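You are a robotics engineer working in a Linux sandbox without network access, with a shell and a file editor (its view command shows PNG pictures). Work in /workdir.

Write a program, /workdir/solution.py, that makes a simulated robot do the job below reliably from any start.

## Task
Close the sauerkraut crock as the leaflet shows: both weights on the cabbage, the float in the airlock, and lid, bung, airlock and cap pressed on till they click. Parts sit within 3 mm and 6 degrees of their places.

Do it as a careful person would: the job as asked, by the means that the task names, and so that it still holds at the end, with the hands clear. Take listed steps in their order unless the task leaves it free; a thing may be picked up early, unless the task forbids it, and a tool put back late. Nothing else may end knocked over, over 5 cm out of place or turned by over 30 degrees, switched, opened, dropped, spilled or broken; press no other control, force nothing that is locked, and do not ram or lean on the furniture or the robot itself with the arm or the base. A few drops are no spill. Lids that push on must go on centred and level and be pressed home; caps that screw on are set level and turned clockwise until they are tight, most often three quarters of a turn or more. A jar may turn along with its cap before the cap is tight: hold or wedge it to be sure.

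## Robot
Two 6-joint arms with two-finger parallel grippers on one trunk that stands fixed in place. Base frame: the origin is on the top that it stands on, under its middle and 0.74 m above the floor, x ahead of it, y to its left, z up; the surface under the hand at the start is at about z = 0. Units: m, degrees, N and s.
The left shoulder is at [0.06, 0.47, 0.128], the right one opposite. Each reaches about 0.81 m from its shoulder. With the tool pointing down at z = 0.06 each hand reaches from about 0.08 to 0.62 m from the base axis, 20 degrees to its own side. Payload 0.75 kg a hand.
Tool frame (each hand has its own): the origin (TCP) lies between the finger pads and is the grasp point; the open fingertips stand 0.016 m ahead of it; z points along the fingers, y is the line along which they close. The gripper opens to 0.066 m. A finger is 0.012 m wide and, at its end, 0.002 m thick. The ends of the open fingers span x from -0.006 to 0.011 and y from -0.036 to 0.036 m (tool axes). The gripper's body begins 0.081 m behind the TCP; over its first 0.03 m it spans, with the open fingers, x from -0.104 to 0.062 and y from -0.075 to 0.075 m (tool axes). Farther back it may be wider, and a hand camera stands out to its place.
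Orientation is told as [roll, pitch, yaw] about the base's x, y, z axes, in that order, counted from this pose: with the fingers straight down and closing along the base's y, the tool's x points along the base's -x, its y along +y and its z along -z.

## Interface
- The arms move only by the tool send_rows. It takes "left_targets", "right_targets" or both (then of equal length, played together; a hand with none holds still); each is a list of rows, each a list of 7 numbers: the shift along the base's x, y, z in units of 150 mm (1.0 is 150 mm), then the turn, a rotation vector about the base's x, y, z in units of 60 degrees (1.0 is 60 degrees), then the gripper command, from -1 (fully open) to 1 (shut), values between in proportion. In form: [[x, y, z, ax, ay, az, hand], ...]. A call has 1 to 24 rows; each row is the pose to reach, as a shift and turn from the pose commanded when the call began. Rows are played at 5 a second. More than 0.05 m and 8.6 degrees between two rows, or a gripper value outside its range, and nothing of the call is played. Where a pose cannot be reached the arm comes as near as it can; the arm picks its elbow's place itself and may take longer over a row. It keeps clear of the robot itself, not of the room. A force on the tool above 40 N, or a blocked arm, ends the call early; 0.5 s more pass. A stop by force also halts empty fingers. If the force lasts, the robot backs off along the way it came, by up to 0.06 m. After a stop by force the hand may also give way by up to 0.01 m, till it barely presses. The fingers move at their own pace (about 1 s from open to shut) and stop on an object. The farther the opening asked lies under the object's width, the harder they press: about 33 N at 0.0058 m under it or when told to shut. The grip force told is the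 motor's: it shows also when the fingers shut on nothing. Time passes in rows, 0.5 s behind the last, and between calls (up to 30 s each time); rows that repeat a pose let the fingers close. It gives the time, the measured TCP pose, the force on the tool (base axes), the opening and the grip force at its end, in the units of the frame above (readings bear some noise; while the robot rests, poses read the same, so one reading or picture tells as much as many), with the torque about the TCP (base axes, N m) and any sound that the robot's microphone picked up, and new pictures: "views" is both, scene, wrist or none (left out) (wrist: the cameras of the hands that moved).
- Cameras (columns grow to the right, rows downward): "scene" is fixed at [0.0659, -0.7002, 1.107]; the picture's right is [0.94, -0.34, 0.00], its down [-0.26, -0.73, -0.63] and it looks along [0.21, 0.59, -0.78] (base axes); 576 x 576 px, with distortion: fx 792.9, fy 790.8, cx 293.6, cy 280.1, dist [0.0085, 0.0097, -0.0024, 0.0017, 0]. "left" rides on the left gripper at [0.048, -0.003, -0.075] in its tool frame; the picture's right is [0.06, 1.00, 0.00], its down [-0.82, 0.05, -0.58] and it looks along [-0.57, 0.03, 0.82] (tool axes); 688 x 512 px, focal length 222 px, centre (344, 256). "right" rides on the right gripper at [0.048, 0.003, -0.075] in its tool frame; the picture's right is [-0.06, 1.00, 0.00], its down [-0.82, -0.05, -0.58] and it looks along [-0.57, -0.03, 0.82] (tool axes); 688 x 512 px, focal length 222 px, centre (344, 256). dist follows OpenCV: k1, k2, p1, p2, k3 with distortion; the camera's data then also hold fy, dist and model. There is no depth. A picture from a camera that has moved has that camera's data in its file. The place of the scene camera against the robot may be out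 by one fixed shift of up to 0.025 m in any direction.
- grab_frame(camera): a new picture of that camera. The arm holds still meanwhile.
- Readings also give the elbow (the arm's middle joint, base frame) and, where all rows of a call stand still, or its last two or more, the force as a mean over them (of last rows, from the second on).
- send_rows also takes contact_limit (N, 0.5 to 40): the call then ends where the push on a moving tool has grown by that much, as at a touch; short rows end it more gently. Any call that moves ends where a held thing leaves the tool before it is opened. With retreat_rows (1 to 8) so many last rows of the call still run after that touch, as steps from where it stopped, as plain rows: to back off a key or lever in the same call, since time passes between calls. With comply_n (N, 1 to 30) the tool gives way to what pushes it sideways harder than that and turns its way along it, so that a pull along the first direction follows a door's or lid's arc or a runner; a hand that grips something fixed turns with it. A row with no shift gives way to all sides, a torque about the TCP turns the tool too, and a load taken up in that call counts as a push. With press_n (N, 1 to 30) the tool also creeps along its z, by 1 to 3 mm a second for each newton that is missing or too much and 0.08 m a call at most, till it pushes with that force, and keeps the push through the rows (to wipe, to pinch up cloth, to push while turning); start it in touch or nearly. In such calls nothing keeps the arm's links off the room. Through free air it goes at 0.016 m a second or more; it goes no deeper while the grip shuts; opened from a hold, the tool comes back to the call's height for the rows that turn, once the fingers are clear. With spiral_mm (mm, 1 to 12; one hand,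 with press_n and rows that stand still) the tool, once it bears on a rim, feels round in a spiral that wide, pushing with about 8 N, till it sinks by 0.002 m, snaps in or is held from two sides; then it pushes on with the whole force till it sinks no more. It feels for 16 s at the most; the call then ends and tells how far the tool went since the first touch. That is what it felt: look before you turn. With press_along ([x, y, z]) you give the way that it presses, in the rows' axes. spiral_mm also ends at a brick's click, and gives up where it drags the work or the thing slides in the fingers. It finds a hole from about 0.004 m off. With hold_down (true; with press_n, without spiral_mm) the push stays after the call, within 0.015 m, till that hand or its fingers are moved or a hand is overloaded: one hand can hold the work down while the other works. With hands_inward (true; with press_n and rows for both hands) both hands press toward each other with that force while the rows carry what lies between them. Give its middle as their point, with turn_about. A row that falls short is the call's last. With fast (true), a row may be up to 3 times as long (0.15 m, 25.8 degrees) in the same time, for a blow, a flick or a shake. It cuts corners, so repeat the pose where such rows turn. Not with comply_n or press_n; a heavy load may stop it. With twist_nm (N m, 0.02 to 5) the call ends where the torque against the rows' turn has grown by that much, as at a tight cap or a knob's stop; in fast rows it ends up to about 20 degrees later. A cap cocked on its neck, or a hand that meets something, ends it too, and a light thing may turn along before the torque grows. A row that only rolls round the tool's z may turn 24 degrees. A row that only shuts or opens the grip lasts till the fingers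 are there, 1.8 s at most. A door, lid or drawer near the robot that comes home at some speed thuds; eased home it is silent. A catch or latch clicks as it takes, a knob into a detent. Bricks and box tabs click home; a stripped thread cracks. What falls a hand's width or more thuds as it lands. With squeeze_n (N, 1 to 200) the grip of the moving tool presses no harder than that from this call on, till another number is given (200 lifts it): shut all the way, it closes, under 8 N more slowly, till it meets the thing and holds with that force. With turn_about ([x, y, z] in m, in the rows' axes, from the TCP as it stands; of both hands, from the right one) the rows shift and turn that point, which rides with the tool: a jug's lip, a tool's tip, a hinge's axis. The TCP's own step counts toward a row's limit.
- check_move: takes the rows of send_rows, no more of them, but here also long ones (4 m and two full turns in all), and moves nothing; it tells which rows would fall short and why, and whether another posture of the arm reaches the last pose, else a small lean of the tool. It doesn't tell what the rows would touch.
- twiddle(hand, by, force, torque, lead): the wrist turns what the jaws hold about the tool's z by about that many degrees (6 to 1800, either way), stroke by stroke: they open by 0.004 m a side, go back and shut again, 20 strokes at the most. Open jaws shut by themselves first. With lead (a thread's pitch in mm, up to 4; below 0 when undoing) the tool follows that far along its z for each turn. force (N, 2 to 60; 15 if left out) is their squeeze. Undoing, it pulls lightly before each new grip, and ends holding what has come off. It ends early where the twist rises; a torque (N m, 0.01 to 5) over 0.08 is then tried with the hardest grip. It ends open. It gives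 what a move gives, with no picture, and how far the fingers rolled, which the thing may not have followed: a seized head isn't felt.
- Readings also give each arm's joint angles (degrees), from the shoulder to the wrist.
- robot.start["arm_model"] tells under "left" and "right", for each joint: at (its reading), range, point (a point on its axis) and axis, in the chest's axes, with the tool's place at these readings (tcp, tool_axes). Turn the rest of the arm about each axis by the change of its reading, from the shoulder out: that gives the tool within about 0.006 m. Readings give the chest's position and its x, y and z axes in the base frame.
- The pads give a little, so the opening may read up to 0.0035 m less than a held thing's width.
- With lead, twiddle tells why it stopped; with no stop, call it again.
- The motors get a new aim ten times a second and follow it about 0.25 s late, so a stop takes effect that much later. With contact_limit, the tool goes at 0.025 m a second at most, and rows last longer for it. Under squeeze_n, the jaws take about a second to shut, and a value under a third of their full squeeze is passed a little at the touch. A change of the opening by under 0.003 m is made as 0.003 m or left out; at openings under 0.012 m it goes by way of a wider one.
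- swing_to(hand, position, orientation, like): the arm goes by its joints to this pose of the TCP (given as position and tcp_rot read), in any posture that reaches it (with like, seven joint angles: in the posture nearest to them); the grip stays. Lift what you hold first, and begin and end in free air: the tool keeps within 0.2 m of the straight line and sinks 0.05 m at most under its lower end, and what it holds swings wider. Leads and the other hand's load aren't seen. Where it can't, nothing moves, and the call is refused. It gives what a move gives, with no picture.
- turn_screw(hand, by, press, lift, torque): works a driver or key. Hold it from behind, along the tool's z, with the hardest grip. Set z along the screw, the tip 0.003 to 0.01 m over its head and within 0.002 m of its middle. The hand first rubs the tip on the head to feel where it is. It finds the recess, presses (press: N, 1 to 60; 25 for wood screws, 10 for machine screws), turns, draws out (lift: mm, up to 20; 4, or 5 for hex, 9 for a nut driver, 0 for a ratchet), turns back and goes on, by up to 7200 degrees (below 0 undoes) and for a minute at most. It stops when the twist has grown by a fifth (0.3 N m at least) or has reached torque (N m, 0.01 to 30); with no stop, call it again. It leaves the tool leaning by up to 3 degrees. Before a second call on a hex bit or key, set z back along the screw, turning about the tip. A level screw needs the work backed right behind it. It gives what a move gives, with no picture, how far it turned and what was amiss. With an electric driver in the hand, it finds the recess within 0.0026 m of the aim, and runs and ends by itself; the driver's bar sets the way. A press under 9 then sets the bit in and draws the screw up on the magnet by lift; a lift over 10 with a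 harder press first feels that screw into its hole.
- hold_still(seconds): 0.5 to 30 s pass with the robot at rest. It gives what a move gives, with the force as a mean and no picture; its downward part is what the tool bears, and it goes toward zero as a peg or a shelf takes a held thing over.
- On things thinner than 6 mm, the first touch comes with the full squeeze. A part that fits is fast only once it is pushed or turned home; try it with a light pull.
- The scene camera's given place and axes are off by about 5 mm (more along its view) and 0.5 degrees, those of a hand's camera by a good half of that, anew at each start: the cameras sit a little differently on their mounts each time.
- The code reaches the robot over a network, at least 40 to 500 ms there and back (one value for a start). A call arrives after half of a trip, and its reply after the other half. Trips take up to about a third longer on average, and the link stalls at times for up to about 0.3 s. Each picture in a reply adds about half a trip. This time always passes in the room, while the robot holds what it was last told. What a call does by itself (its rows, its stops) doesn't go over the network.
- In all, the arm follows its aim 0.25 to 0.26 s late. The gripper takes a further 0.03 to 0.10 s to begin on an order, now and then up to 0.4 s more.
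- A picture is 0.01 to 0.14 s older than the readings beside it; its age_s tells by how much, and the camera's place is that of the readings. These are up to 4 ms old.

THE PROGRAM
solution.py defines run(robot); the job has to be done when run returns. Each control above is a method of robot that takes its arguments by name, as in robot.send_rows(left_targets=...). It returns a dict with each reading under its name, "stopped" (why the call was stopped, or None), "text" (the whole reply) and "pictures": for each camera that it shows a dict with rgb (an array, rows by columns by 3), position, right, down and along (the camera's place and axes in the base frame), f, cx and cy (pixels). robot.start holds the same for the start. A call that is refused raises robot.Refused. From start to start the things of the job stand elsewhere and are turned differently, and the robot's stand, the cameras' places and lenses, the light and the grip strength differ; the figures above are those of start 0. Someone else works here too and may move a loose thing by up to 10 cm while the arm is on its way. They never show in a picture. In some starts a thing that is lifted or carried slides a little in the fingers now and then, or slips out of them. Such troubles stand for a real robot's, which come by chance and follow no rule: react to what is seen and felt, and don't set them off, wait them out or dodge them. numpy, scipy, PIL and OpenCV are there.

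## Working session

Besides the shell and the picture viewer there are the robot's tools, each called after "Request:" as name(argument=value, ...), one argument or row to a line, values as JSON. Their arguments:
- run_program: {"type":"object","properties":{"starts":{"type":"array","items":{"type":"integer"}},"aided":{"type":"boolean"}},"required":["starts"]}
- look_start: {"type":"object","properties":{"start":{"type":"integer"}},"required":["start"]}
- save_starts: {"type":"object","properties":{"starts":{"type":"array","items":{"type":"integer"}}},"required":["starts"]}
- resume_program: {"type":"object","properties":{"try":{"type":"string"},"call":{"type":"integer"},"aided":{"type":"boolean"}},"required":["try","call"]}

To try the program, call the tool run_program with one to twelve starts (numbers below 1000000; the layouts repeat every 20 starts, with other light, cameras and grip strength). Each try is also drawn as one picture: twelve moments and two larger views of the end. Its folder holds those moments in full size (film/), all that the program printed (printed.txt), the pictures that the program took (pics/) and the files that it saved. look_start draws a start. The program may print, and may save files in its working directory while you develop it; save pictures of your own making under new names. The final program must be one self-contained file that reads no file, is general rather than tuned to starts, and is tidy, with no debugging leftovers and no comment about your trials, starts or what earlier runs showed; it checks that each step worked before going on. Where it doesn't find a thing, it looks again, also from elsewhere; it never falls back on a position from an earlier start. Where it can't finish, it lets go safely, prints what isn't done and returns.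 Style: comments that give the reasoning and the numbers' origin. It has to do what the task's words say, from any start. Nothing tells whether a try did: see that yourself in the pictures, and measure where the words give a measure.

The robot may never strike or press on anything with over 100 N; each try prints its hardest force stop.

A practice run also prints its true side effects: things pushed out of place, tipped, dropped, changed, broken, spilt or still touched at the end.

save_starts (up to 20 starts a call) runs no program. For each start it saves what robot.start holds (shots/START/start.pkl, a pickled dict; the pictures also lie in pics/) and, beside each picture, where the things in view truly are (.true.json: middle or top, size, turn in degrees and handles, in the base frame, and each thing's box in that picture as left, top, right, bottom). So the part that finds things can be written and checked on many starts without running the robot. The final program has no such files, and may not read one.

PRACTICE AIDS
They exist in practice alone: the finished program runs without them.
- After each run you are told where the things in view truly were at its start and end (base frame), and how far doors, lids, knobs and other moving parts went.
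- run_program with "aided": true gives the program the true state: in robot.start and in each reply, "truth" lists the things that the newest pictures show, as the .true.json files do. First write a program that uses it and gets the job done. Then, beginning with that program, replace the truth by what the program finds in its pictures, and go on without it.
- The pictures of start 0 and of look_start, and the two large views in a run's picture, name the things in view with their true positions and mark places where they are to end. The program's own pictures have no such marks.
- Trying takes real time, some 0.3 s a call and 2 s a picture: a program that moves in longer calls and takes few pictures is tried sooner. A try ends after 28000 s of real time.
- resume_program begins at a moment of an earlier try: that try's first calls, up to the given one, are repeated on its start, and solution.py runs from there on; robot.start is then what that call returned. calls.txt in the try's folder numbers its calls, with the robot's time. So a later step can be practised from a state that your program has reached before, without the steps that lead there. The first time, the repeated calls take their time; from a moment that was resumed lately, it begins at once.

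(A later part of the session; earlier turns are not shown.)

```bash
cd /workdir/dev; cat src/30_vision.py; cat w_log.py; cat lg.sh ed.py sv.py sn.py
```

```text
# ---------------------------------------------------------------------------
# Seeing.  Colour proposes a part; its model's edges, fitted to the picture,
# tell whether it is one and where it is, to a fraction of a pixel.
# ---------------------------------------------------------------------------
# Colours as ranges of log(R/G), log(G/B) and log brightness, each less the
# table's, which takes out the camera's colour cast and exposure.
COLOURS = {"table": ((-0.045, 0.055), (-0.075, 0.08), (-0.75, 0.45)),
           "green": ((-0.25, -0.055), (0.0, 0.5), (-0.7, 1)),
           "wood": ((0.055, 0.17), (0.07, 0.45), (-0.6, 1)),
           "clay": ((0.17, 0.46), (-0.05, 0.42), (-1.6, 0.3)),
           "amber": ((0.05, 0.5), (0.5, 4), (-1.5, 1)),
           "red": ((0.42, 3), (-0.5, 0.45), (-2, 0.5)),
           "black": ((-0.3, 0.1), (-0.5, 0.1), (-4, -0.62)),
           "pale": ((-0.4, -0.04), (-0.6, -0.07), (-0.45, 1.5))}
# The outline of a finger and its carriage, as (x, outwards from the pad, z).
FINGER_HULL = [(-0.002, 0, 0.0165), (0.0098, 0, 0.0165), (0.0155, 0.0145, -0.015), (-0.029, 0.007, -0.06),
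               (0.031, 0.006, -0.057), (0.031, 0.027, -0.055), (-0.025, 0.007, -0.082), (-0.025, 0.03, -0.082),
               (0.02, 0.007, -0.074), (0.02, 0.03, -0.074)]

# pose is the best guess; unbiased is what the picture alone says, as sure as its
# information matrix; support is the share of the edge points in sight (seen) that fit.
Fit = namedtuple("Fit", "pose unbiased information support seen")


class View:
    """One picture of a hand camera.  pose is the camera's, by the latest calibration."""

    def __init__(self, side, picture, gap):
        self.side, self.gap = side, gap
        self.rgb = np.asarray(picture["rgb"])
        self.focal = picture["f"]
        self.centre = np.array([picture["cx"], picture["cy"]]) - 0.5
        self.size = np.array(self.rgb.shape[1::-1])
        self.pose = axes_pose(np.array([picture[key] for key in ("right", "down", "along")]).T, picture["position"])
        self.read_tool = self.pose @ inv(CAMERA_MOUNT[side])
        self.q = inverse(side, self.read_tool)[0]
        self.tool = self.read_tool
        self.image = self.rgb.astype(np.float32)
        self.tint = np.zeros(3, np.float32)
        smooth = cv2.GaussianBlur(self.image, (0, 0), 1.0)
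        logs = np.log(smooth + 4)
        self.shades = np.dstack([logs[..., 0] - logs[..., 1], logs[..., 1] - logs[..., 2], logs.mean(2)])
        self.glare = smooth > 247  # for each channel, where it is at its ceiling
        self.masked = np.zeros(self.rgb.shape[:2], bool)
        self.carried = []  # (shape, pose) of what the hands hold

    def mask_robot(self, centres, radii):
        """Leave out this hand's fingers, and the balls that fill the other arm."""
        mask = self.silhouette(on_fingers(FINGER_HULL, self.gap), self.tool).astype(np.uint8)
        mask[-50:] = 1  # the rail that the fingers run on
        for pixel, depth, radius in zip(*self.project(centres), radii):
            if depth > 1.5 * radius and norm(pixel - self.centre) < 600:
                cv2.circle(mask, pixel.astype(int), int(1.3 * self.focal * radius / depth), 1, -1)
        self.masked = cv2.dilate(mask, np.ones((7, 7))) > 0

    def project(self, points, pose=np.eye(4)):
        """Pixels and depths of points given in the frame at this pose."""
        local = carry(inv(self.pose) @ pose, points)
        return local[..., :2] / np.maximum(local[..., 2:], 2 * MM) * self.focal + self.centre, local[..., 2]

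    def rays(self, pixels):
        flat = (np.asarray(pixels, float) - self.centre) / self.focal
        return np.concatenate([flat, np.ones(flat.shape[:-1] + (1,))], -1) @ self.pose[:3, :3].T

    def on_level(self, pixels, height):
        """Where the rays through these pixels meet a level plane (far off, if they don't)."""
        rays = self.rays(pixels)
        return self.pose[:3, 3] + rays * ((height - self.pose[2, 3]) / np.minimum(rays[..., 2:], -0.02))

    def sample(self, layer, pixels, outside):
        """Values of a picture-sized array at these pixels."""
        index = np.rint(pixels).astype(int)
        inside = ((index >= 3) & (index < self.size - 3)).all(-1)
        index = np.clip(index, 0, self.size - 1)
        values = layer[index[..., 1], index[..., 0]]
        values[~inside] = outside
        return values

    def coloured(self, colour):
        low, high = np.array(COLOURS[colour]).T + self.tint
        shades = self.shades
        if colour in ("wood", "amber"):
            # These are brighter than the table, and glare cuts off their red first, then their green.
            shades = np.where(self.glare & [True, True, False], np.clip(low, shades, shades + 0.3), shades)
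        return ((shades >= low) & (shades <= high)).all(-1) & ~self.masked

    def silhouette(self, pieces, pose):
        mask = np.zeros(self.rgb.shape[:2], np.uint8)
        for piece in pieces:
            pixels, depth = self.project(piece, pose)
            if (depth > 0).sum() > 2:
                corners = np.rint(np.clip(pixels[depth > 0], -4000, 4000) * 8).astype(np.int32)
                cv2.fillConvexPoly(mask, cv2.convexHull(corners), 1, shift=3)
        return mask > 0

    def hidden(self, points, things):
        """Which of these points lie behind one of the things, given as (shape, pose)."""
        rays = self.pose[:3, 3] - points
        length = norm(rays, axis=1, keepdims=True)
        steps = np.r_[np.arange(0.7, 10, 1.0), np.arange(10, 330, 3.0)] * MM
        samples = points[:, None] + (rays / length)[:, None] * np.minimum(steps, length)[..., None]
        hidden = np.zeros(len(points), bool)
        for shape, pose in things:
            local = carry(inv(pose), samples)
            near = (abs(local - shape.middle) < max(shape.radius, shape.height / 2) + 2 * MM).all(-1)
            hidden[np.nonzero(near)[0][shape.distance(local[near]) < -0.35 * MM]] = True
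        return hidden

    def visible_edges(self, shape, pose, others):
        """Model points in sight, their pixels and their steps along the edge in pixels."""
        points, steps = shape.edges(carry(inv(pose), self.pose[:3, 3]))
        pixels, depth = self.project(points, pose)
        # The camera is between the fingers, so they never hide what is held between them.
        held = (abs(carry(inv(self.tool) @ pose, points)[:, 1] - FINGER_MIDDLE[1]) < self.gap / 2 + 2 * MM) & (depth < 0.14)
        keep = (depth > 0.02) & (held | ~self.sample(self.masked, pixels, True)) & (abs(pixels - self.centre) < self.centre - 3).all(1)
        if others is not None:
            keep[keep] = ~self.hidden(carry(pose, points[keep]), [(shape, pose), *others])
        along = self.project(points + steps * 0.01, pose)[0] - pixels
        return points[keep], pixels[keep], along[keep] * 100

    def profiles(self, pixels, tangents, reach):
        """Offsets across each edge, half a pixel apart, and the colour contrast at each."""
        normals = tangents[:, ::-1] * [-1, 1]
        offsets = np.arange(-reach - 3, reach + 3.1, 0.5)
        total = 0
        for along in (-1, 0, 1):
            at = (pixels + along * tangents)[:, None] + offsets[:, None] * normals[:, None]
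            total = total + cv2.remap(self.image, at.astype(np.float32), None, cv2.INTER_LINEAR,
                                      borderMode=cv2.BORDER_REPLICATE)
        return offsets, norm(ndimage.gaussian_filter1d(total / 3, 1.2, axis=1, order=1), axis=2) * 2

    def nearest_edges(self, pixels, tangents, reach):
        """Offset to the best edge across each model point, and whether it stands out of the grain."""
        offsets, contrast = self.profiles(pixels, tangents, reach)
        middle = contrast[:, 1:-1]
        peak = (middle >= contrast[:, 2:]) & (middle > contrast[:, :-2]) & (abs(offsets[1:-1]) <= reach)
        merit = np.minimum(middle, 25) * peak * np.exp(-0.5 * (offsets[1:-1] / (0.6 * reach)) ** 2)
        best, rows = merit.argmax(1) + 1, np.arange(len(pixels))
        before, top, after = (contrast[rows, best + k] for k in (-1, 0, 1))
        vertex = 0.25 * (before - after) / np.minimum(before - 2 * top + after, -1e-6)
        return offsets[best] + np.clip(vertex, -0.5, 0.5), (top > 5) & peak[rows, best - 1]

    def best_slide(self, pixels, tangents, reach):
        """The shift of the whole model that lays it on the most contrast, as offsets across its edges."""
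        offsets, contrast = self.profiles(pixels, tangents, reach)
        contrast = ndimage.gaussian_filter1d(np.minimum(contrast, 15), 1.5, axis=1)
        grid = np.arange(-reach, reach + 0.1, 1.0)
        slides = np.stack(np.meshgrid(grid, grid), -1).reshape(-1, 2)
        slides = slides[norm(slides, axis=1) <= reach]
        across = slides @ (tangents[:, ::-1] * [-1, 1]).T
        merit = contrast[np.arange(len(pixels)), np.rint((across - offsets[0]) * 2).astype(int)].mean(1)
        return across[(merit * (1 - 0.15 * (norm(slides, axis=1) / reach) ** 2)).argmax()]


def belief(pose, frame, shifts, turns):
    """Information matrix, in the part's frame, for these spreads along the axes of another frame."""
    local = inv(frame) @ pose
    change = np.kron(np.eye(2), local[:3, :3])
    change[:3, 3:] = np.cross(local[:3, 3], local[:3, :3].T).T
    return change.T @ np.diag(1 / np.r_[np.ones(3) * shifts, np.ones(3) * turns] ** 2) @ change


VAGUE = belief(np.eye(4), np.eye(4), 0.02, 10 * DEG)


def fit(view, shape, guess, prior, others=(), slide=0):
    """The pose near the guess at which the shape's edges lie on the picture's; None if out of sight.

    slide is how many pixels the guess may be off.  others are the things that may hide the shape."""
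    pose = guess
    for reach in ([slide] if slide else []) + [5, 3.5, 2.5, 2]:
        points, pixels, steps = view.visible_edges(shape, pose, others)
        if len(points) < 12:
            return None
        spacing = norm(steps, axis=1) + 1e-9
        tangents = steps / spacing[:, None]
        if slide:
            offsets, found = view.best_slide(pixels, tangents, int(reach)), np.ones(len(points), bool)
            slide, reach = 0, 1000
        else:
            offsets, found = view.nearest_edges(pixels, tangents, reach)
        normals = tangents[:, ::-1] * [-1, 1]
        targets = pixels + offsets[:, None] * normals
        # An edge is placed to about 0.4 px; points under 3 px apart share that error.
        share = np.minimum(spacing / 3, 1)
        for _ in range(3):
            pixels, depth = view.project(points, pose)
            misses = ((pixels - targets) * normals).sum(1)
            pull = np.c_[normals * view.focal, -(normals * (pixels - view.centre)).sum(1)] / depth[:, None]
            pull = pull @ view.pose[:3, :3].T @ pose[:3, :3]
            rows = np.c_[pull, np.cross(points, pull) * [1, 1, not shape.round]]
            weights = found * share / 0.4**2 / (1 + (misses / (reach / 4)) ** 2)
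            information = rows.T @ (rows * weights[:, None])
            gradient = rows.T @ (weights * misses)
            unbiased = pose @ from_twist(-np.linalg.solve(information + VAGUE, gradient))
            pose = pose @ from_twist(-np.linalg.solve(information + prior,
                                                      gradient + prior @ to_twist(inv(guess) @ pose)))
    return Fit(pose, unbiased, information, np.average(found & (abs(misses) < 1), weights=share), share.sum())


def painted(view, shape, pose):
    """Where a part's own colour should show.  For the crock that is the cabbage seen through its mouth."""
    if shape is CROCK:
        mouth, cabbage = (view.silhouette([arc(64 * MM, height)[0]], pose) for height in (RIM, CABBAGE))
        return mouth & cabbage & ~view.masked
    return view.silhouette(shape.pieces, pose) & ~view.masked


def centred(view, shape, pose, pixel, height):
    """The pose slid sideways until the middle of what shows of it, at about this height, is at the pixel."""
    moments = cv2.moments(painted(view, shape, pose).astype(np.uint8))
    if not moments["m00"]:
        return pose
    middle = np.array([moments["m10"], moments["m01"]]) / moments["m00"]
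    return shift((view.on_level(pixel, height) - view.on_level(middle, height)) * [1, 1, 0]) @ pose


def stem_evidence(view, pose):
    """Pale points less other points where the airlock's stem would stick out, if it lay at this pose."""
    pixels = view.project(np.outer(np.arange(4, 19) * MM, Z), pose)[0]
    covered = cv2.dilate(view.silhouette(CUP.pieces[:1], pose).astype(np.uint8), np.ones((5, 5))) > 0
    free = ~view.sample(covered | view.masked, pixels, True)
    return (2 * view.sample(view.coloured(CUP.colour), pixels, False) - 1)[free].sum()


def overlap(first, second):
    return np.count_nonzero(first & second) / max(np.count_nonzero(first | second), 1)


def on_table(points):
    """Within the arms' reach and ahead of the robot."""
    return (points[..., 0] > -0.02) & (points[..., 0] < 0.85) & (abs(points[..., 1]) < 0.66)


def detect(view, shape, rests, others, slack):
    """The parts of this shape that the picture shows, as (merit, Fit), the best first.

    slack is how far the camera may be from its calibrated pose, as (shift, turn)."""
    mask = view.coloured(shape.colour)
    if shape is CROCK:
        mask |= view.coloured(WEIGHT.colour)  # the weights may cover the cabbage
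    mask = cv2.morphologyEx(mask.astype(np.uint8), cv2.MORPH_CLOSE, np.ones((3, 3)))
    count, labels, stats, centroids = cv2.connectedComponentsWithStats(mask)
    finds = []
    for label in np.flatnonzero(stats[1:, cv2.CC_STAT_AREA] > 50) + 1:
        blob = ndimage.binary_fill_holes(labels == label) if shape in (LID, CUP, BUNG) else labels == label
        tries = []
        for rest in rests:
            height = (RIM + CABBAGE) / 2 if shape is CROCK else carry(rest, shape.middle)[2]
            place = view.on_level(centroids[label], height) * [1, 1, 0]
            if not on_table(place) or norm(place - view.pose[:3, 3]) > 0.62:
                continue
            if not 0.3 < blob.sum() / max(painted(view, shape, shift(place) @ rest).sum(), 1) < 2:
                continue
            yaws = [0] if shape.round and abs(rest[2, 2]) > 0.99 else np.arange(0, 360, 12) * DEG
            poses = [centred(view, shape, pose, centroids[label], height)
                     for pose in shift(place) @ turn(2, yaws) @ rest]
            merits = np.array([overlap(blob, painted(view, shape, pose)) for pose in poses])
            # The best turn and its opposite: an outline hardly tells them apart.
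            tries += [poses[(merits.argmax() + k) % len(yaws)] for k in {0, len(yaws) // 2}
                      if merits.max() > 0.4]
        results = []
        for guess in tries:
            prior = belief(guess, shift(carry(guess, shape.middle)), (0.03, 0.03, slack[0]), (slack[1], slack[1], 0.3))
            result = fit(view, shape, guess, prior, others, slide=4 + 0.2 * np.sqrt(blob.sum()))
            if result and result.seen > 12:
                match = overlap(blob, painted(view, shape, result.pose))
                if match > 0.62 and result.support > 0.5:
                    results.append((match + result.support, result))
        if results:
            finds.append(max(results, key=lambda each: each[0]))
    return sorted(finds, key=lambda each: -each[0])

import pickle, time, traceback, builtins, sys
_LOG=open('detail.txt','w')
def print(*a):
    builtins.print(*a,file=_LOG,flush=True)
    s=' '.join(map(str,a))
    if not s.startswith((' ','[','==','survey')): builtins.print(s[:110] if 'Traceback' not in s else s)
np.set_printoptions(precision=1,suppress=True,linewidth=200)
NM={CROCK:'sauerkraut crock',WEIGHT:'crock weight',LID:'crock lid',BUNG:'rubber bung',CUP:'airlock cup',FLOAT:'airlock float',CAP:'airlock cap'}
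def centre(shape,pose): return carry(pose,[0,.0315,.0153]) if shape is WEIGHT else carry(pose,shape.middle)
class Rec:
    def __init__(s,robot):
        s.r=robot;s.start=robot.start;s.Refused=robot.Refused;s.log=[];s.truth=[];s.last=robot.start;s.rec('start',{},robot.start)
    def rec(s,name,kw,rep):
        d={k:v for k,v in rep.items() if k!='pictures'}
        d['pictures']={c:dict(p) for c,p in rep.get('pictures',{}).items()}
        for c,p in d['pictures'].items(): p['rgb']=cv2.imencode('.png',np.ascontiguousarray(p['rgb'][...,::-1]),[cv2.IMWRITE_PNG_COMPRESSION,1])[1]
        s.log.append((name,kw,d))
        if 'time_s' in rep: s.last=rep
        if rep.get('truth') and d['pictures']:
            names={t['name'] for t in rep['truth']};s.truth=rep['truth']+[t for t in s.truth if t['name'] not in names]
        ex=[l for l in rep['text'].split('\n') if name!='grab_frame' and name!='start' and not l.startswith(('left_','right_','time_s','chest','left joints','right joints','truth','stops so far','head pan','stopped in'))]
        if ex or rep.get('stopped'): print(f'  [{len(s.log)-1}] {name}:',rep.get('stopped'),ex)
    def __getattr__(s,name):
        def f(**kw):
            rep=getattr(s.r,name)(**kw);s.rec(name,kw,rep);return rep
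        return f
    def err(s,shape,pose):
        if shape.name=='crock': shape=CROCK
        c=centre(shape,pose);T=[t for t in s.truth if t['name']==NM[shape]]
        if not T: return ''
        t=min(T,key=lambda t:norm(c-t['centre']));return f"err{(c-t['centre'])*1e3} tilt {lean_of(pose)/DEG:.1f}/{t['tilt']}"
    def save(s): pickle.dump(s.log,open('log.pkl','wb'))
def fmt(tw): return f'{tw[:3]*1e3}mm {tw[3:]/DEG}deg'
_look=Job.look
def look(self,arm,*wanted):
    before=arm.in_hand;R=self.robot
    try: return _look(self,arm,*wanted)
    finally:
        s=f'[{len(R.log)-1}] t{R.last["time_s"]:.0f} look {arm.side[0]} gap {arm.gap*1e3:.1f}'
        for p in wanted: s+=f' | {p.shape.name} {R.err(p.shape,p.pose)} sup {LAST.get(p) and round(LAST[p].support,2)}'
        if arm.load: s+=f' | held {arm.load.shape.name} {R.err(arm.load.shape,arm.tool@arm.in_hand)} sup {self._sup:.2f} slid {fmt(to_twist(inv(before)@arm.in_hand))}'
        print(s)
Job.look=look
LAST={}
_take=Job.take
def take(self,plan):
    print('== take',plan.part.shape.name,plan.arm.side,round(plan.cost,1),'lean',round(lean_of(plan.part.pose@plan.grasp@TOOL_DOWN)/DEG),'at',np.round(plan.part.middle*1e3),'to',np.round(plan.goal[:3,3]*1e3));_take(self,plan)
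Job.take=take
_sits=Job.sits
def sits(self,part,step,w):
    r=_sits(self,part,step,w)
    if part.pose[2,3]>.05: print('   sits',part.shape.name,r,fmt(between(self.on_axis(step.seat),part.pose)))
    return r
Job.sits=sits
_refit=Job.refit_load
def refit(self,arm,view):
    self._sup=0;r=_refit(self,arm,view);self._sup=r.support;return r
Job.refit_load=refit
_glide=Arm.glide
def glide(self,tool,*a,**k):
    _glide(self,tool,*a,**k)
    if norm(between(tool,self.tool)[:3])>.008: print(f'   glide miss {fmt(between(tool,self.tool))} F{self.force}')
Arm.glide=glide
_lower=Arm.lower
def lower(self,tool,spot,*a,**k):
    n=len(self.robot.log);tr=[];_s=self.send
    def send(*aa,**kk):
        r=_s(*aa,**kk);tr.append(between(tool@shift(spot),self.tool@shift(spot))[:3]*1e3);return r
    self.send=send;m0=between(tool@shift(spot),self.tool@shift(spot))
    try: r=_lower(self,tool,spot,*a,**k)
    finally: del self.send
    print(f'   lower {r*1e3:.1f} from {m0[:3]*1e3} via',*tr,f'ang {between(tool,self.tool)[3:]/DEG} F{self.force}');return r
Arm.lower=lower
_press=Arm.press
def press(self,spot,*a,**k):
    t0=self.tool@shift(spot);_s=self.send
    def send(*aa,**kk):
        r=_s(*aa,**kk);print(f'     press {fmt(between(t0,self.tool@shift(spot)))} F{self.force} gap {self.gap*1e3:.1f}');return r
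    self.send=send
    try: return _press(self,spot,*a,**k)
    finally: del self.send
Arm.press=press
def report(job):
    for p in job.world.parts: print('  ',p.shape.name,np.round(p.middle*1e3),len(p.sightings),job.robot.err(p.shape,p.pose))
    e=job.world.errors;sd=np.sqrt(np.diag(job.world.covariance))
    for s in SIDES:
        i=UNKNOWNS[s];print('  ',s,'dq',np.round(e[i][:6]/DEG,2).tolist(),'sd',np.round(sd[i][:6]/DEG,2).tolist(),'mount',fmt(e[i][6:12]),'base',e[i][12:]*1e3,round(job.world.seat_support[s],2))
STATES={}
_update=World.update
def update(self,view,parts):
    r=_update(self,view,parts);LAST.update(r)
    if hasattr(view,'call'): STATES[view.call]=dict(side=view.side,pose=view.pose,tool=view.tool,gap=view.gap,masked=np.packbits(view.masked),things=[(p.shape.name+(str(round(p.shape.height*1e3)) if p.shape.name=='crock' else ''),p.pose,r.get(p) and (r[p].support,r[p].seen)) for p in self.parts],carried=[(s.name,p) for s,p in view.carried])
    return r
World.update=update
_view_of=Job.view_of
def view_of(self,arm,picture):
    v=_view_of(self,arm,picture);v.call=(len(self.robot.log)-1,arm.side);return v
Job.view_of=view_of
_save=Rec.save
def save(s): _save(s);pickle.dump(STATES,open('states.pkl','wb'))
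Rec.save=save

_survey=Job.survey
def survey(self):
    t=time.process_time();_survey(self);print('survey cpu',round(time.process_time()-t),self.robot.last['time_s']);report(self)
Job.survey=survey
_relocate=Job.relocate
def relocate(self,part,pose):
    print('   relocate',part.shape.name,fmt(between(part.pose,pose)));_relocate(self,part,pose)
Job.relocate=relocate
_search=Job.search
def search(self,*a,**k):
    n=len(self.robot.log);p=_search(self,*a,**k);print(f'   found [{n}..{len(self.robot.log)-1}]',p.shape.name,'level' if p.level else 'askew',np.round(p.middle*1e3),self.robot.err(p.shape,p.pose));return p
Job.search=search
_push=Job.push_home
def push_home(self,part,step):
    print('== push',part.shape.name);builtins.print('push',part.shape.name);_push(self,part,step)
Job.push_home=push_home
_aside=Job.set_aside
def set_aside(self,arm,places):
    print('== aside',arm.load.shape.name);builtins.print('aside',arm.load.shape.name);_aside(self,arm,places)
Job.set_aside=set_aside
_insert=Job.insert
def insert(self,arm,step,goal):
    t=goal@inv(arm.in_hand);print('== insert',step.shape.name,'at',round(goal[2,3]*1e3,1),'q',np.round(self.world.joints(arm.side,t)[0]/DEG),'lean',round(lean_of(t@TOOL_DOWN)/DEG));_insert(self,arm,step,goal)
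Job.insert=insert
SNAPS=[]
def snapshot(job):
    import io
    names={id(v):k for k,v in globals().items() if isinstance(v,(Turned,HalfDisc)) or k in('FOUND','NUDGED','ASKEW')};names[id(job.robot)]='robot'
    class P(pickle.Pickler):
        def persistent_id(s,o): return names.get(id(o))
    b=io.BytesIO()
    P(b).dump(dict(world=vars(job.world)|dict(parts=[vars(p) for p in job.world.parts],past=[]),arms=[{k:(vars(v) if k=='load' and v else v) for k,v in vars(a).items() if k not in('world',)} for a in job.arms],
        crock=job.world.parts.index(job.crock) if job.crock in job.world.parts else None,fitted=[job.world.parts.index(p) if p in job.world.parts else None for p in job.fitted],shunned=job.planner.shunned))
    return b.getvalue()
_attempt=Job.attempt
def attempt(self,step,tries):
    sh=self.crock.shape;self.crock.shape=CROCK
    try: SNAPS.append((len(self.robot.log)-1,snapshot(self)))
    except Exception as e: print('   snapshot',repr(e))
    self.crock.shape=sh;return _attempt(self,step,tries)
Job.attempt=attempt
_save2=Rec.save
def save2(s): _save2(s);pickle.dump(SNAPS,open('snaps.pkl','wb'))
Rec.save=save2
_run=run
def run(robot):
    R=Rec(robot)
    try:
        _run(R);print('END cpu',round(time.process_time()),'t',R.last['time_s'],'calls',len(R.log))
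    except Exception: print(traceback.format_exc())
    finally: R.save()
#!/bin/bash
# lg.sh RUN_START [from-regex] [lines]
d=$(ls -d /workdir/runs/$1* | head -1); f=$d/detail.txt; [ -f $f ] || f=$d/printed.txt
grep -v -e "None \['stops so far[^']*'\]" -e "None \['head pan[^']*'\]" $f | sed -e "s/, 'stops so far[^']*'//" -e 's/  */ /g' -e 's/\[ /[/g' | awk -v pat="${2:-.}" 'f||$0~pat{f=1;print}' | head -${3:-400} | cut -c1-${4:-210}
def sub(f,a,b):
    f='/workdir/dev/'+f;s=open(f).read();assert s.count(a)==1,(f,a,s.count(a));open(f,'w').write(s.replace(a,b))
def between(f,a,b,new):
    f='/workdir/dev/'+f;s=open(f).read();i=s.index(a);j=s.index(b,i);open(f,'w').write(s[:i]+new+s[j:])
# offline survey from a run's logged pictures
from tl import *
class Stub:
    class Refused(Exception): pass
def survey(run,L=None):
    L=L or eng.loadlog(run);r=Stub();r.start=L[0][2];job=Job(r);pics=[(i,l[2]) for i,l in enumerate(L) if l[0]=='grab_frame']
    state={'i':0};job.views=[]
    def picture(arm):
        i,rep=pics[state['i']];state['i']+=1
        last=[l[2] for l in L[:i] if 'left_position' in l[2]][-1]
        for a in job.arms: a.read(last)
        v=job.view_of(arm,rep['pictures'][arm.side]);v.call=i;job.views.append(v);return v
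    job.picture=picture;job.travel=lambda *a:None
    job.survey();T=[]
    for l in L[:pics[state['i']-1][0]+1]:
        for t in l[2].get('truth') or []:
            if not any(u['name']==t['name'] and norm(np.subtract(u['centre'],t['centre']))<.005 for u in T): T.append(t)
    job.truth=T;job.L=L;return job
if __name__=='__main__':
    job=survey(sys.argv[1])
    for p in job.world.parts: print(p.shape.name,p.middle,len(p.sightings),terr(p.shape,p.pose,job.truth))
from tl import *
import io
class Stub:
    class Refused(Exception): pass
def snaps(run): return pickle.load(open(glob.glob(f'/workdir/runs/{run}*')[0]+'/snaps.pkl','rb'))
def load(run,k=-1):
    call,b=snaps(run)[k]
    class U(pickle.Unpickler):
        def persistent_load(s,n): return None if n=='robot' else getattr(sol,n)
    d=U(io.BytesIO(b)).load();job=Job.__new__(Job);w=job.world=World();vars(w).update(d['world'])
    def part(v): p=Part.__new__(Part);vars(p).update(v);return p
    w.parts=[part(v) for v in w.parts];job.arms=[]
    for a in d['arms']:
        arm=Arm.__new__(Arm);vars(arm).update(a);arm.world=w;arm.load=arm.load and part(arm.load);job.arms.append(arm)
    job.planner=Planner(w,job.arms);job.planner.shunned=d['shunned'];job.crock=w.parts[d['crock']]
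    job.fitted=[w.parts[i] if i is not None else Part(CAP,np.eye(4),FOUND) for i in d['fitted']]
    for st in STEPS[:len(job.fitted)]:
        if st.push: job.crock.shape=job.crock.shape.topped(st.shape,st.seat)
    job.call=call;return job
def roommap(job):
    w=job.world;im=np.zeros(w.bare.shape+(3,),np.uint8);im[w.bare]=(200,200,200);H=(w.room<0).sum(2);im[H>0]=np.stack([0*H,np.clip(H*12,0,255),0*H+255],-1)[H>0]
    im=cv2.resize(im,None,fx=5,fy=5,interpolation=cv2.INTER_NEAREST)
    for p in w.parts:
        i,j=((p.middle-TABLE[0,0])[:2]/CELL*5+2.5).astype(int);cv2.circle(im,(j,i),int(p.shape.radius/CELL*5),(255,0,0),1)
    return np.ascontiguousarray(im[::-1,::-1])
```

```bash
cd /workdir/dev; cat r3.py; echo ------; cat r1.py; echo -----; cat tl.py; cat build.sh; cat ov.py
```

```text
from tl import *
D=pickle.load(open('/workdir/tmp/sag.pkl','rb'));q=np.array([d['q'] for d in D]);lead=np.array([d['lead'] for d in D]);load=np.array([d['load'] for d in D]);e=np.array([d['e'] for d in D]);R=np.array([d['R'] for d in D])
F=links('left',q);tcp=forward('left',q)[:,:3,3];wrist=F[3][:,:3,3];elb=F[2][:,:3,3];hand=(tcp+wrist)/2
Jt=jacobian('left',q,tcp);J=lambda p:jacobian('left',q,p)[:,2,:]
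key=[(d['run'],d['s'],d['seg']) for d in D];K=sorted(set(key));N=len(D)
cols={}
def add(n,j,v): cols[f'{j}{n}']=Jt[:,:,j]*v[:,None]*DEG
for j in range(3): add('lead',j,lead[:,j]/DEG)
for j in(1,2,3,4):
    add('hand',j,J(hand)[:,j] if j>2 else J(hand)[:,j]-J(wrist)[:,j]);add('w',j,J(tcp)[:,j]*(load==1));add('lid',j,J(tcp)[:,j]*(load==2))
    if j<3: add('wrist',j,J(wrist)[:,j])
    if j!=3: add('c',j,np.ones(N))
add('elb',1,J(elb)[:,1])
for drop in [[],['1elb','1hand','2hand','1c','2c','4c']]:
  C={k:v for k,v in cols.items() if k not in drop}
  G=np.zeros((N,6,6*len(K)))
  for i,k in enumerate(key): a=6*K.index(k);G[i,:3,a:a+3]=np.eye(3);G[i,3:,a+3:a+6]=R[i]
  W=np.r_[[1/(2*MM)]*3,[1/(.5*DEG)]*3];A=(np.concatenate([np.stack(list(C.values()),-1),G],-1)*W[:,None]).reshape(6*N,-1);b=(e*W).ravel();w=np.ones(6*N)
  for _ in range(5): x=np.linalg.lstsq(A*w[:,None],b*w,rcond=None)[0];r=b-A@x;w=1/np.sqrt(1+r**2)
  print(dict(zip(C,np.round(x,2).tolist())));r=r.reshape(N,6)/W/np.repeat([MM,DEG],3);print('res',1.48*np.median(abs(r),0),np.percentile(abs(r),99,0))
  r0=(b-A[:,len(C):]@x[len(C):]-A[:,:3]@x[:3]).reshape(N,6)/W/np.repeat([MM,DEG],3);print('sag mean',r0.mean(0),'sd',r0.std(0),'z range',np.percentile(r0[:,2],[0,5,50,95,100]))
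for i in np.argsort(-abs(r[:,2]))[:16]: print(D[i]['run'][-12:],D[i]['i'],D[i]['s'],'load',load[i],'res',r[i],'q',np.round(q[i]/DEG),'z',round(tcp[i,2],3))
C={f'{j}lead':cols[f'{j}lead'] for j in range(3)}
for j in(1,2,3,4): C[f'{j}h']=Jt[:,:,j]*J(hand)[:,j,None]*DEG;C[f'{j}l']=Jt[:,:,j]*(J(hand)[:,j]*(load>0))[:,None]*DEG
A=(np.concatenate([np.stack(list(C.values()),-1),G],-1)*W[:,None]).reshape(6*N,-1);w=np.ones(6*N)
for _ in range(5): x=np.linalg.lstsq(A*w[:,None],b*w,rcond=None)[0];r=b-A@x;w=1/np.sqrt(1+r**2)
print(dict(zip(C,np.round(x,2).tolist())));r=r.reshape(N,6)/W/np.repeat([MM,DEG],3);print('res',1.48*np.median(abs(r),0),np.percentile(abs(r),95,0))
------
from sn import *
run=sys.argv[1];L=eng.loadlog(run)
for i in range(int(sys.argv[2]),int(sys.argv[3])+1):
    n,kw,d=L[i]
    if n!='send_rows': print(i,n);continue
    s='left' if 'left_targets' in kw else 'right';r=np.array(kw[s+'_targets'])
    print(i,s,len(r),'t',d['time_s'],'pos',np.round(np.array(d[s+'_position'])*1e3),'rot',d[s+'_tcp_rot'],'F',d[s+'_force'],'gap',d[s+'_finger_gap'],d['stopped'])
    if len(sys.argv)>4: print(np.round(r[::2,:3]*150).T,np.round(r[::2,3:6]*60).T,sep='\n')
-----
from sol import *
import sol,pickle,json,time,eng,glob,sys
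from mont import mont
np.set_printoptions(precision=2,suppress=True,linewidth=200)
NM={CROCK:'sauerkraut crock',WEIGHT:'crock weight',LID:'crock lid',BUNG:'rubber bung',CUP:'airlock cup',FLOAT:'airlock float',CAP:'airlock cap'}
def centre(shape,pose): return carry(pose,[0,.0315,.0153]) if shape is WEIGHT else carry(pose,shape.middle)
def terr(shape,pose,truth):
    c=centre(shape,pose);T=[np.array(t['centre']) for t in truth if t['name']==NM[shape]]
    return min((c-t for t in T),key=norm)*1e3 if T else np.full(3,np.nan)
def draw(view,things,scale=1,others=()):
    im=cv2.resize(view.rgb[...,::-1],None,fx=scale,fy=scale,interpolation=cv2.INTER_CUBIC)
    for sh,p in things:
        _,px,_=view.visible_edges(sh,p,[t for t in things if t[1] is not p])
        for x,y in (px+.5)*scale-.5: cv2.circle(im,(int(round(x)),int(round(y))),0 if scale<2 else 1,(255,0,255),-1)
    return np.ascontiguousarray(im[::-1,::-1])
#!/bin/bash
cd /workdir/dev; cat src/*.py > sol.py
if [ "$1" = final ]; then cp sol.py ../solution.py; elif [ -n "$1" ]; then cat sol.py "$@" > ../solution.py; fi
# python3 ov.py RUN calls cols scale [x0 y0 x1 y1]   overlay of the believed state
from tl import *
import os
SH={s.name:s for s in NM}
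_s=CROCK;SH['crock135']=CROCK
for _t in STEPS:
    if _t.push: _s=_s.topped(_t.shape,_t.seat);SH['crock%d'%round(_s.height*1e3)]=_s
def states(run):
    f=glob.glob(f'/workdir/runs/{run}*')[0]+'/states.pkl'
    return pickle.load(open(f if os.path.exists(f) else '/workdir/tmp/rp/states.pkl','rb'))
def getview(L,S,i):
    k=[k for k in S if k[0]==i][0];st=S[k];v=View(st['side'],L[i][2]['pictures'][st['side']],st['gap']);v.pose,v.tool=st['pose'],st['tool']
    v.masked=np.unpackbits(st['masked']).reshape(512,688)>0;v.carried=[(SH[n],p) for n,p in st['carried']]
    return v,[(SH[n],p) for n,p,_ in st['things']]+v.carried
if __name__=='__main__':
    L=eng.loadlog(sys.argv[1]);S=states(sys.argv[1]);sc=float(sys.argv[4]);ims=[];ids=sys.argv[2].split(',')
    for i in ids:
        raw=i.endswith('r');i=int(i.rstrip('r'))
        if any(k[0]==i for k in S): v,th=getview(L,S,i);im=draw(v,[] if raw else th,sc)
        else: im=cv2.resize(list(L[i][2]['pictures'].values())[0]['rgb'][::-1,::-1,::-1],None,fx=sc,fy=sc,interpolation=cv2.INTER_CUBIC)
        if len(sys.argv)>5: x0,y0,x1,y1=[int(int(a)*sc) for a in sys.argv[5:9]];im=im[y0:y1,x0:x1]
        ims.append(im)
    cv2.imwrite('/workdir/tmp/m.png',mont(ims,int(sys.argv[3]),ids))
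```

```bash
cd /workdir/dev; ./lg.sh 024_start237 "== take" 70 260
```

```text
== take weight left 2.8 lean 30 at [177. 301. 7.] to [484. -11. 99.]
[36] t108 look l gap 36.0 | weight err[4.2 2.5 -0.8] tilt 0.2/0 sup 0.97
[38] t110 look l gap 36.0 | weight err[4.3 2.4 -0.9] tilt 0.1/0 sup 0.89
 lower 0.7 from [-0.6 0.9 29.9] via [0.2 -0.1 20.8] [-0.3 0.4 12.3] [0.1 -0.6 4.5] [-0.1 0.1 1.5] [0.1 0.4 0.7] ang [0. 0.1 -0.2] F[0.7 -2.1 6.6]
[47] t120 look l gap 13.5 | held weight err[3.9 1.3 -0.4] tilt 0.7/1 sup 0.79 slid [-0.1 0. -0. ]mm [-0. 0. -0.]deg
== insert weight at 99.1 q [-49. 40. 53. -8. 60. 14.] lean 30
[50] t130 look l gap 13.7 | crock err[-10.1 20.1 0.5] tilt 0.2/0 sup None | held weight err[5.5 2.1 -0.1] tilt 14.1/15 sup 0.89 slid [4.1 0.3 0.4]mm [0.4 -10.3 -2.4]deg
Setback: the crock isn't where it was
 glide miss [-13.9 14.9 -13.4]mm [0.4 0.5 -0.4]deg F[2. -0.3 -4.9]
 found [53..58] crock level [499. -30. 68.] err[5.4 1.5 0.3] tilt 0.3/0
 relocate crock [15.8 -18.4 0.1]mm [0.1 -0.1 0. ]deg
[59] t149 look l gap 13.5 | held weight err[5.1 2.6 -0.9] tilt 37.0/38 sup 0.88 slid [0.1 0. -0.1]mm [0. 0.1 0.2]deg
== insert weight at 105.1 q [-49. 33. 68. -10. 41. 14.] lean 40
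[63] t162 look l gap 13.5 | crock err[6. 2. -0.2] tilt 0.0/0 sup 0.88 | held weight err[6.3 1.7 -0.3] tilt 2.8/4 sup 0.84 slid [0.1 -0.1 0.1]mm [-0.1 0.1 0.2]deg
 lower 0.3 from [-1.3 2.3 6.7] via [-0.1 -0.7 7.9] [-1.3 0.3 -1.9] [-0.4 0.9 -0. ] [-0.4 0.8 0.3] ang [1.6 -0.4 0.5] F[3.7 -6.6 -2.1]
[68] t168 look l gap 13.5 | crock err[6. 1.9 -0.1] tilt 0.0/0 sup 0.93 | held weight err[6.1 2.3 -0.8] tilt 1.7/3 sup 0.80 slid [0. -0. 0.1]mm [-0.1 0. 0.1]deg
 lower -0.3 from [-0.3 0.8 19.2] via [0.1 -0.3 14.6] [-0. -0.2 9.9] [-1. 0.7 1.8] [0.4 0.3 -0.3] ang [0.1 -0.1 0. ] F[10.4 -11.4 -0.2]
 lower -0.0 from [2.1 1.3 17.6] via [1.5 0.9 13.9] [-0.2 1.1 7.3] [-0.2 -0.3 3.1] [-0.3 0.3 -0. ] ang [-0.6 0.3 0.1] F[7.6 -10.9 -0.8]
[80] t184 look l gap 66.1 | weight err[5.1 3.1 -0.3] tilt 0.1/0 sup 0.88
 sits weight False [-0. 3.2 0.1]mm [-0.2 -0. 122.1]deg
Setback: neither hand can take the weight to its place
 sits weight False [-0. 3.2 0.1]mm [-0.2 -0. 122.1]deg
Setback: neither hand can take the weight to its place
 glide miss [-10.4 13.6 -16.1]mm [0.4 0.2 0. ]deg F[8.3 -10. 3.5]
 sits weight False [-0. 3.2 0.1]mm [-0.2 -0. 122.1]deg
Setback: neither hand can take the weight to its place
 glide miss [-11. 13.3 -14.1]mm [0.4 0.5 0.3]deg F[-1.2 0.5 -3.8]
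 sits weight False [-0. 3.2 0.1]mm [-0.2 -0. 122.1]deg
Setback: neither hand can take the weight to its place
 glide miss [-11.8 14.6 -11.3]mm [-0.2 -0.1 0.1]deg F[5.3 -6.6 3. ]
 sits weight False [-0. 3.2 0.1]mm [-0.2 -0. 122.1]deg
Setback: neither hand can take the weight to its place
 glide miss [-12. 14. -15.6]mm [0. -0.2 -0.1]deg F[4.6 -3.8 0.1]
 sits weight False [-0. 3.2 0.1]mm [-0.2 -0. 122.1]deg
Setback: neither hand can take the weight to its place
 glide miss [-12.1 14.5 -17.1]mm [0.2 0.1 0.1]deg F[1.4 -2.2 0.1]
Not done: weight, weight, lid, bung, airlock, float, cap.
END cpu 28 t 219.5 calls 100
```

```bash
cd /workdir/dev; cat r2.py; python3 r3.py | cut -c1-260
```

```text
from tl import *
import os
def data(run):
    L=pickle.load(open(run+'/log.pkl','rb'));out=[];st={}
    def rd(d,s): return axes_pose(Rotation.from_euler("xyz",d[s+"_tcp_rot"],degrees=True).as_matrix(),d[s+"_position"])@TOOL_DOWN
    for s in SIDES: st[s]=dict(cmd=rd(L[0][2],s),lead=np.zeros(6),seg=0)
    for i,(n,kw,d) in enumerate(L):
        if n!='send_rows': continue
        s='left' if 'left_targets' in kw else 'right';r=np.array(kw[s+'_targets']);S=st[s];q0=inverse(s,S['cmd'])[0]
        poses=nudged(S['cmd'],r[:,:6]*ROW_UNITS);qs=inverse(s,poses)[0]
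        for q,b in zip(qs,dead_band(qs)): S['lead']=np.clip(S['lead']+q-q0,-b,b);q0=q
        S['cmd']=poses[-1]
        if d['stopped'] or 'out of reach' in d['text']: S['cmd']=rd(d,s);S['lead']*=0;S['seg']+=1;continue
        q=inverse(s,rd(d,s))[0];gap=d[s+'_finger_gap'];load=0 if r[-1,6]<1 else 1 if gap<.016 else 2 if gap>.044 else 0
        if norm(r[-1,:3])*.15>.04 and len(r)<24: out.append(dict(run=run,i=i,s=s,q=q,lag=qs[-1]-q,lead=S['lead'].copy(),load=load,seg=S['seg'],e=between(rd(d,s),poses[-1]),R=rd(d,s)[:3,:3]))
    return out
D=[x for r in sorted(glob.glob('/workdir/runs/024*')+glob.glob('/workdir/runs/019*')) for x in data(r)];pickle.dump(D,open('/workdir/tmp/sag.pkl','wb'));print(len(D))
{'0lead': 0.85, '1lead': 0.93, '2lead': 0.84, '1hand': 1.12, '1w': 0.5, '1lid': 0.33, '1wrist': 1.29, '1c': -0.2, '2hand': 0.86, '2w': 0.45, '2lid': 0.76, '2wrist': 0.54, '2c': -0.37, '3hand': 7.6, '3w': 1.92, '3lid': 2.39, '4hand': 2.82, '4w': 2.27, '4lid': 0
res [0.86 0.76 1.   0.15 0.17 0.28] [ 2.77  2.62 13.01  1.71  1.    0.66]
sag mean [ 0.88 -0.08  9.22 -0.08 -1.    0.  ] sd [1.67 1.76 5.49 1.14 0.42 0.28] z range [-13.86   3.55   8.23  19.65  34.84]
{'0lead': 0.93, '1lead': 0.89, '2lead': 0.88, '1w': 0.62, '1lid': 0.42, '1wrist': 2.74, '2w': 0.42, '2lid': 0.71, '2wrist': 1.6, '3hand': 7.03, '3w': 1.89, '3lid': 2.72, '4hand': 4.41, '4w': 2.1, '4lid': 0.26}
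res [0.91 0.82 1.17 0.16 0.19 0.28] [ 2.86  2.74 12.67  1.69  0.99  0.65]
sag mean [ 0.3  -0.05  9.77 -0.08 -1.01  0.  ] sd [1.69 1.65 5.39 1.13 0.41 0.28] z range [-13.74   4.22   8.75  19.87  35.75]
024_start278 372 right load 0 res [  1.44   2.05 -35.41  -2.87   1.66  -0.02] q [60. 34. 52. -2. 39.  6.] z 0.248
024_start210 297 right load 0 res [  0.64   0.95 -22.36  -2.14   0.61   0.09] q [69. 13. 91.  2. 22. -3.] z 0.218
024_start278 280 left load 0 res [ -2.89   0.02 -19.67   1.66   1.86  -0.13] q [-43.   0. 104. -10.  30.  14.] z 0.22
s/019_start5 239 left load 0 res [ -1.02   1.07 -19.19   2.37   1.08   0.03] q [ -68.    6.  124. -154.   33.  -17.] z 0.198
s/019_start3 264 right load 0 res [ -0.18   0.24 -19.02  -2.35  -0.04  -0.01] q [  83.   13.  113. -156.   32.  -20.] z 0.201
s/019_start1 259 right load 0 res [ -0.3   -0.   -18.3   -2.04   0.83  -0.1 ] q [ 64.   1. 103.   7.  32. -10.] z 0.215
024_start210 148 right load 2 res [ -1.14  -2.9  -14.31  -1.72   0.77  -0.07] q [69. 32. 58.  2. 68. -2.] z 0.167
024_start248 305 left load 0 res [ -1.66  -0.65 -13.63   1.03   1.72  -0.26] q [-29. -27. 134.  -3.  19.   4.] z 0.22
024_start216 199 left load 0 res [ -2.31   2.92 -13.18   1.91   1.03  -0.11] q [-65.  29.  62.  -2.  60.   7.] z 0.184
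s/019_start3 156 right load 2 res [  3.02  -1.93 -12.44  -1.33   0.19  -0.2 ] q [78. 30. 61. -1. 69. -2.] z 0.161
024_start209 191 left load 0 res [ -1.08   2.61 -11.67   1.51   1.06   0.08] q [-57.  17.  77.   2.  69.   4.] z 0.184
024_start233 194 left load 0 res [ -0.28   3.33 -11.17   2.    -0.01  -0.03] q [-76.  24.  69.  10.  67. 149.] z 0.178
024_start211 180 left load 0 res [ -0.1    3.82 -10.78   1.45   1.01   0.06] q [-63.  22.  71.   1.  63.   8.] z 0.183
s/019_start0 148 right load 2 res [ -2.78  -0.91 -10.64  -1.2    1.08   0.34] q [ 60.  34.  58.  11.  59. 155.] z 0.164
s/019_start1 187 left load 0 res [  1.05   2.59 -10.51   1.67   0.37   0.13] q [-66.  23.  67.  -2.  74.  -2.] z 0.186
024_start255 180 right load 2 res [ -1.19  -2.73 -10.47  -1.43   1.4   -0.21] q [ 62.  31.  59.   5.  69. 149.] z 0.164
{'0lead': 0.94, '1lead': 0.9, '2lead': 0.85, '1h': 2.64, '1l': 0.56, '2h': 1.54, '2l': 0.56, '3h': 7.11, '3l': 5.28, '4h': 1.1, '4l': 2.91}
res [0.87 0.84 1.19 0.15 0.19 0.28] [1.93 1.92 3.65 0.43 0.43 0.52]
```

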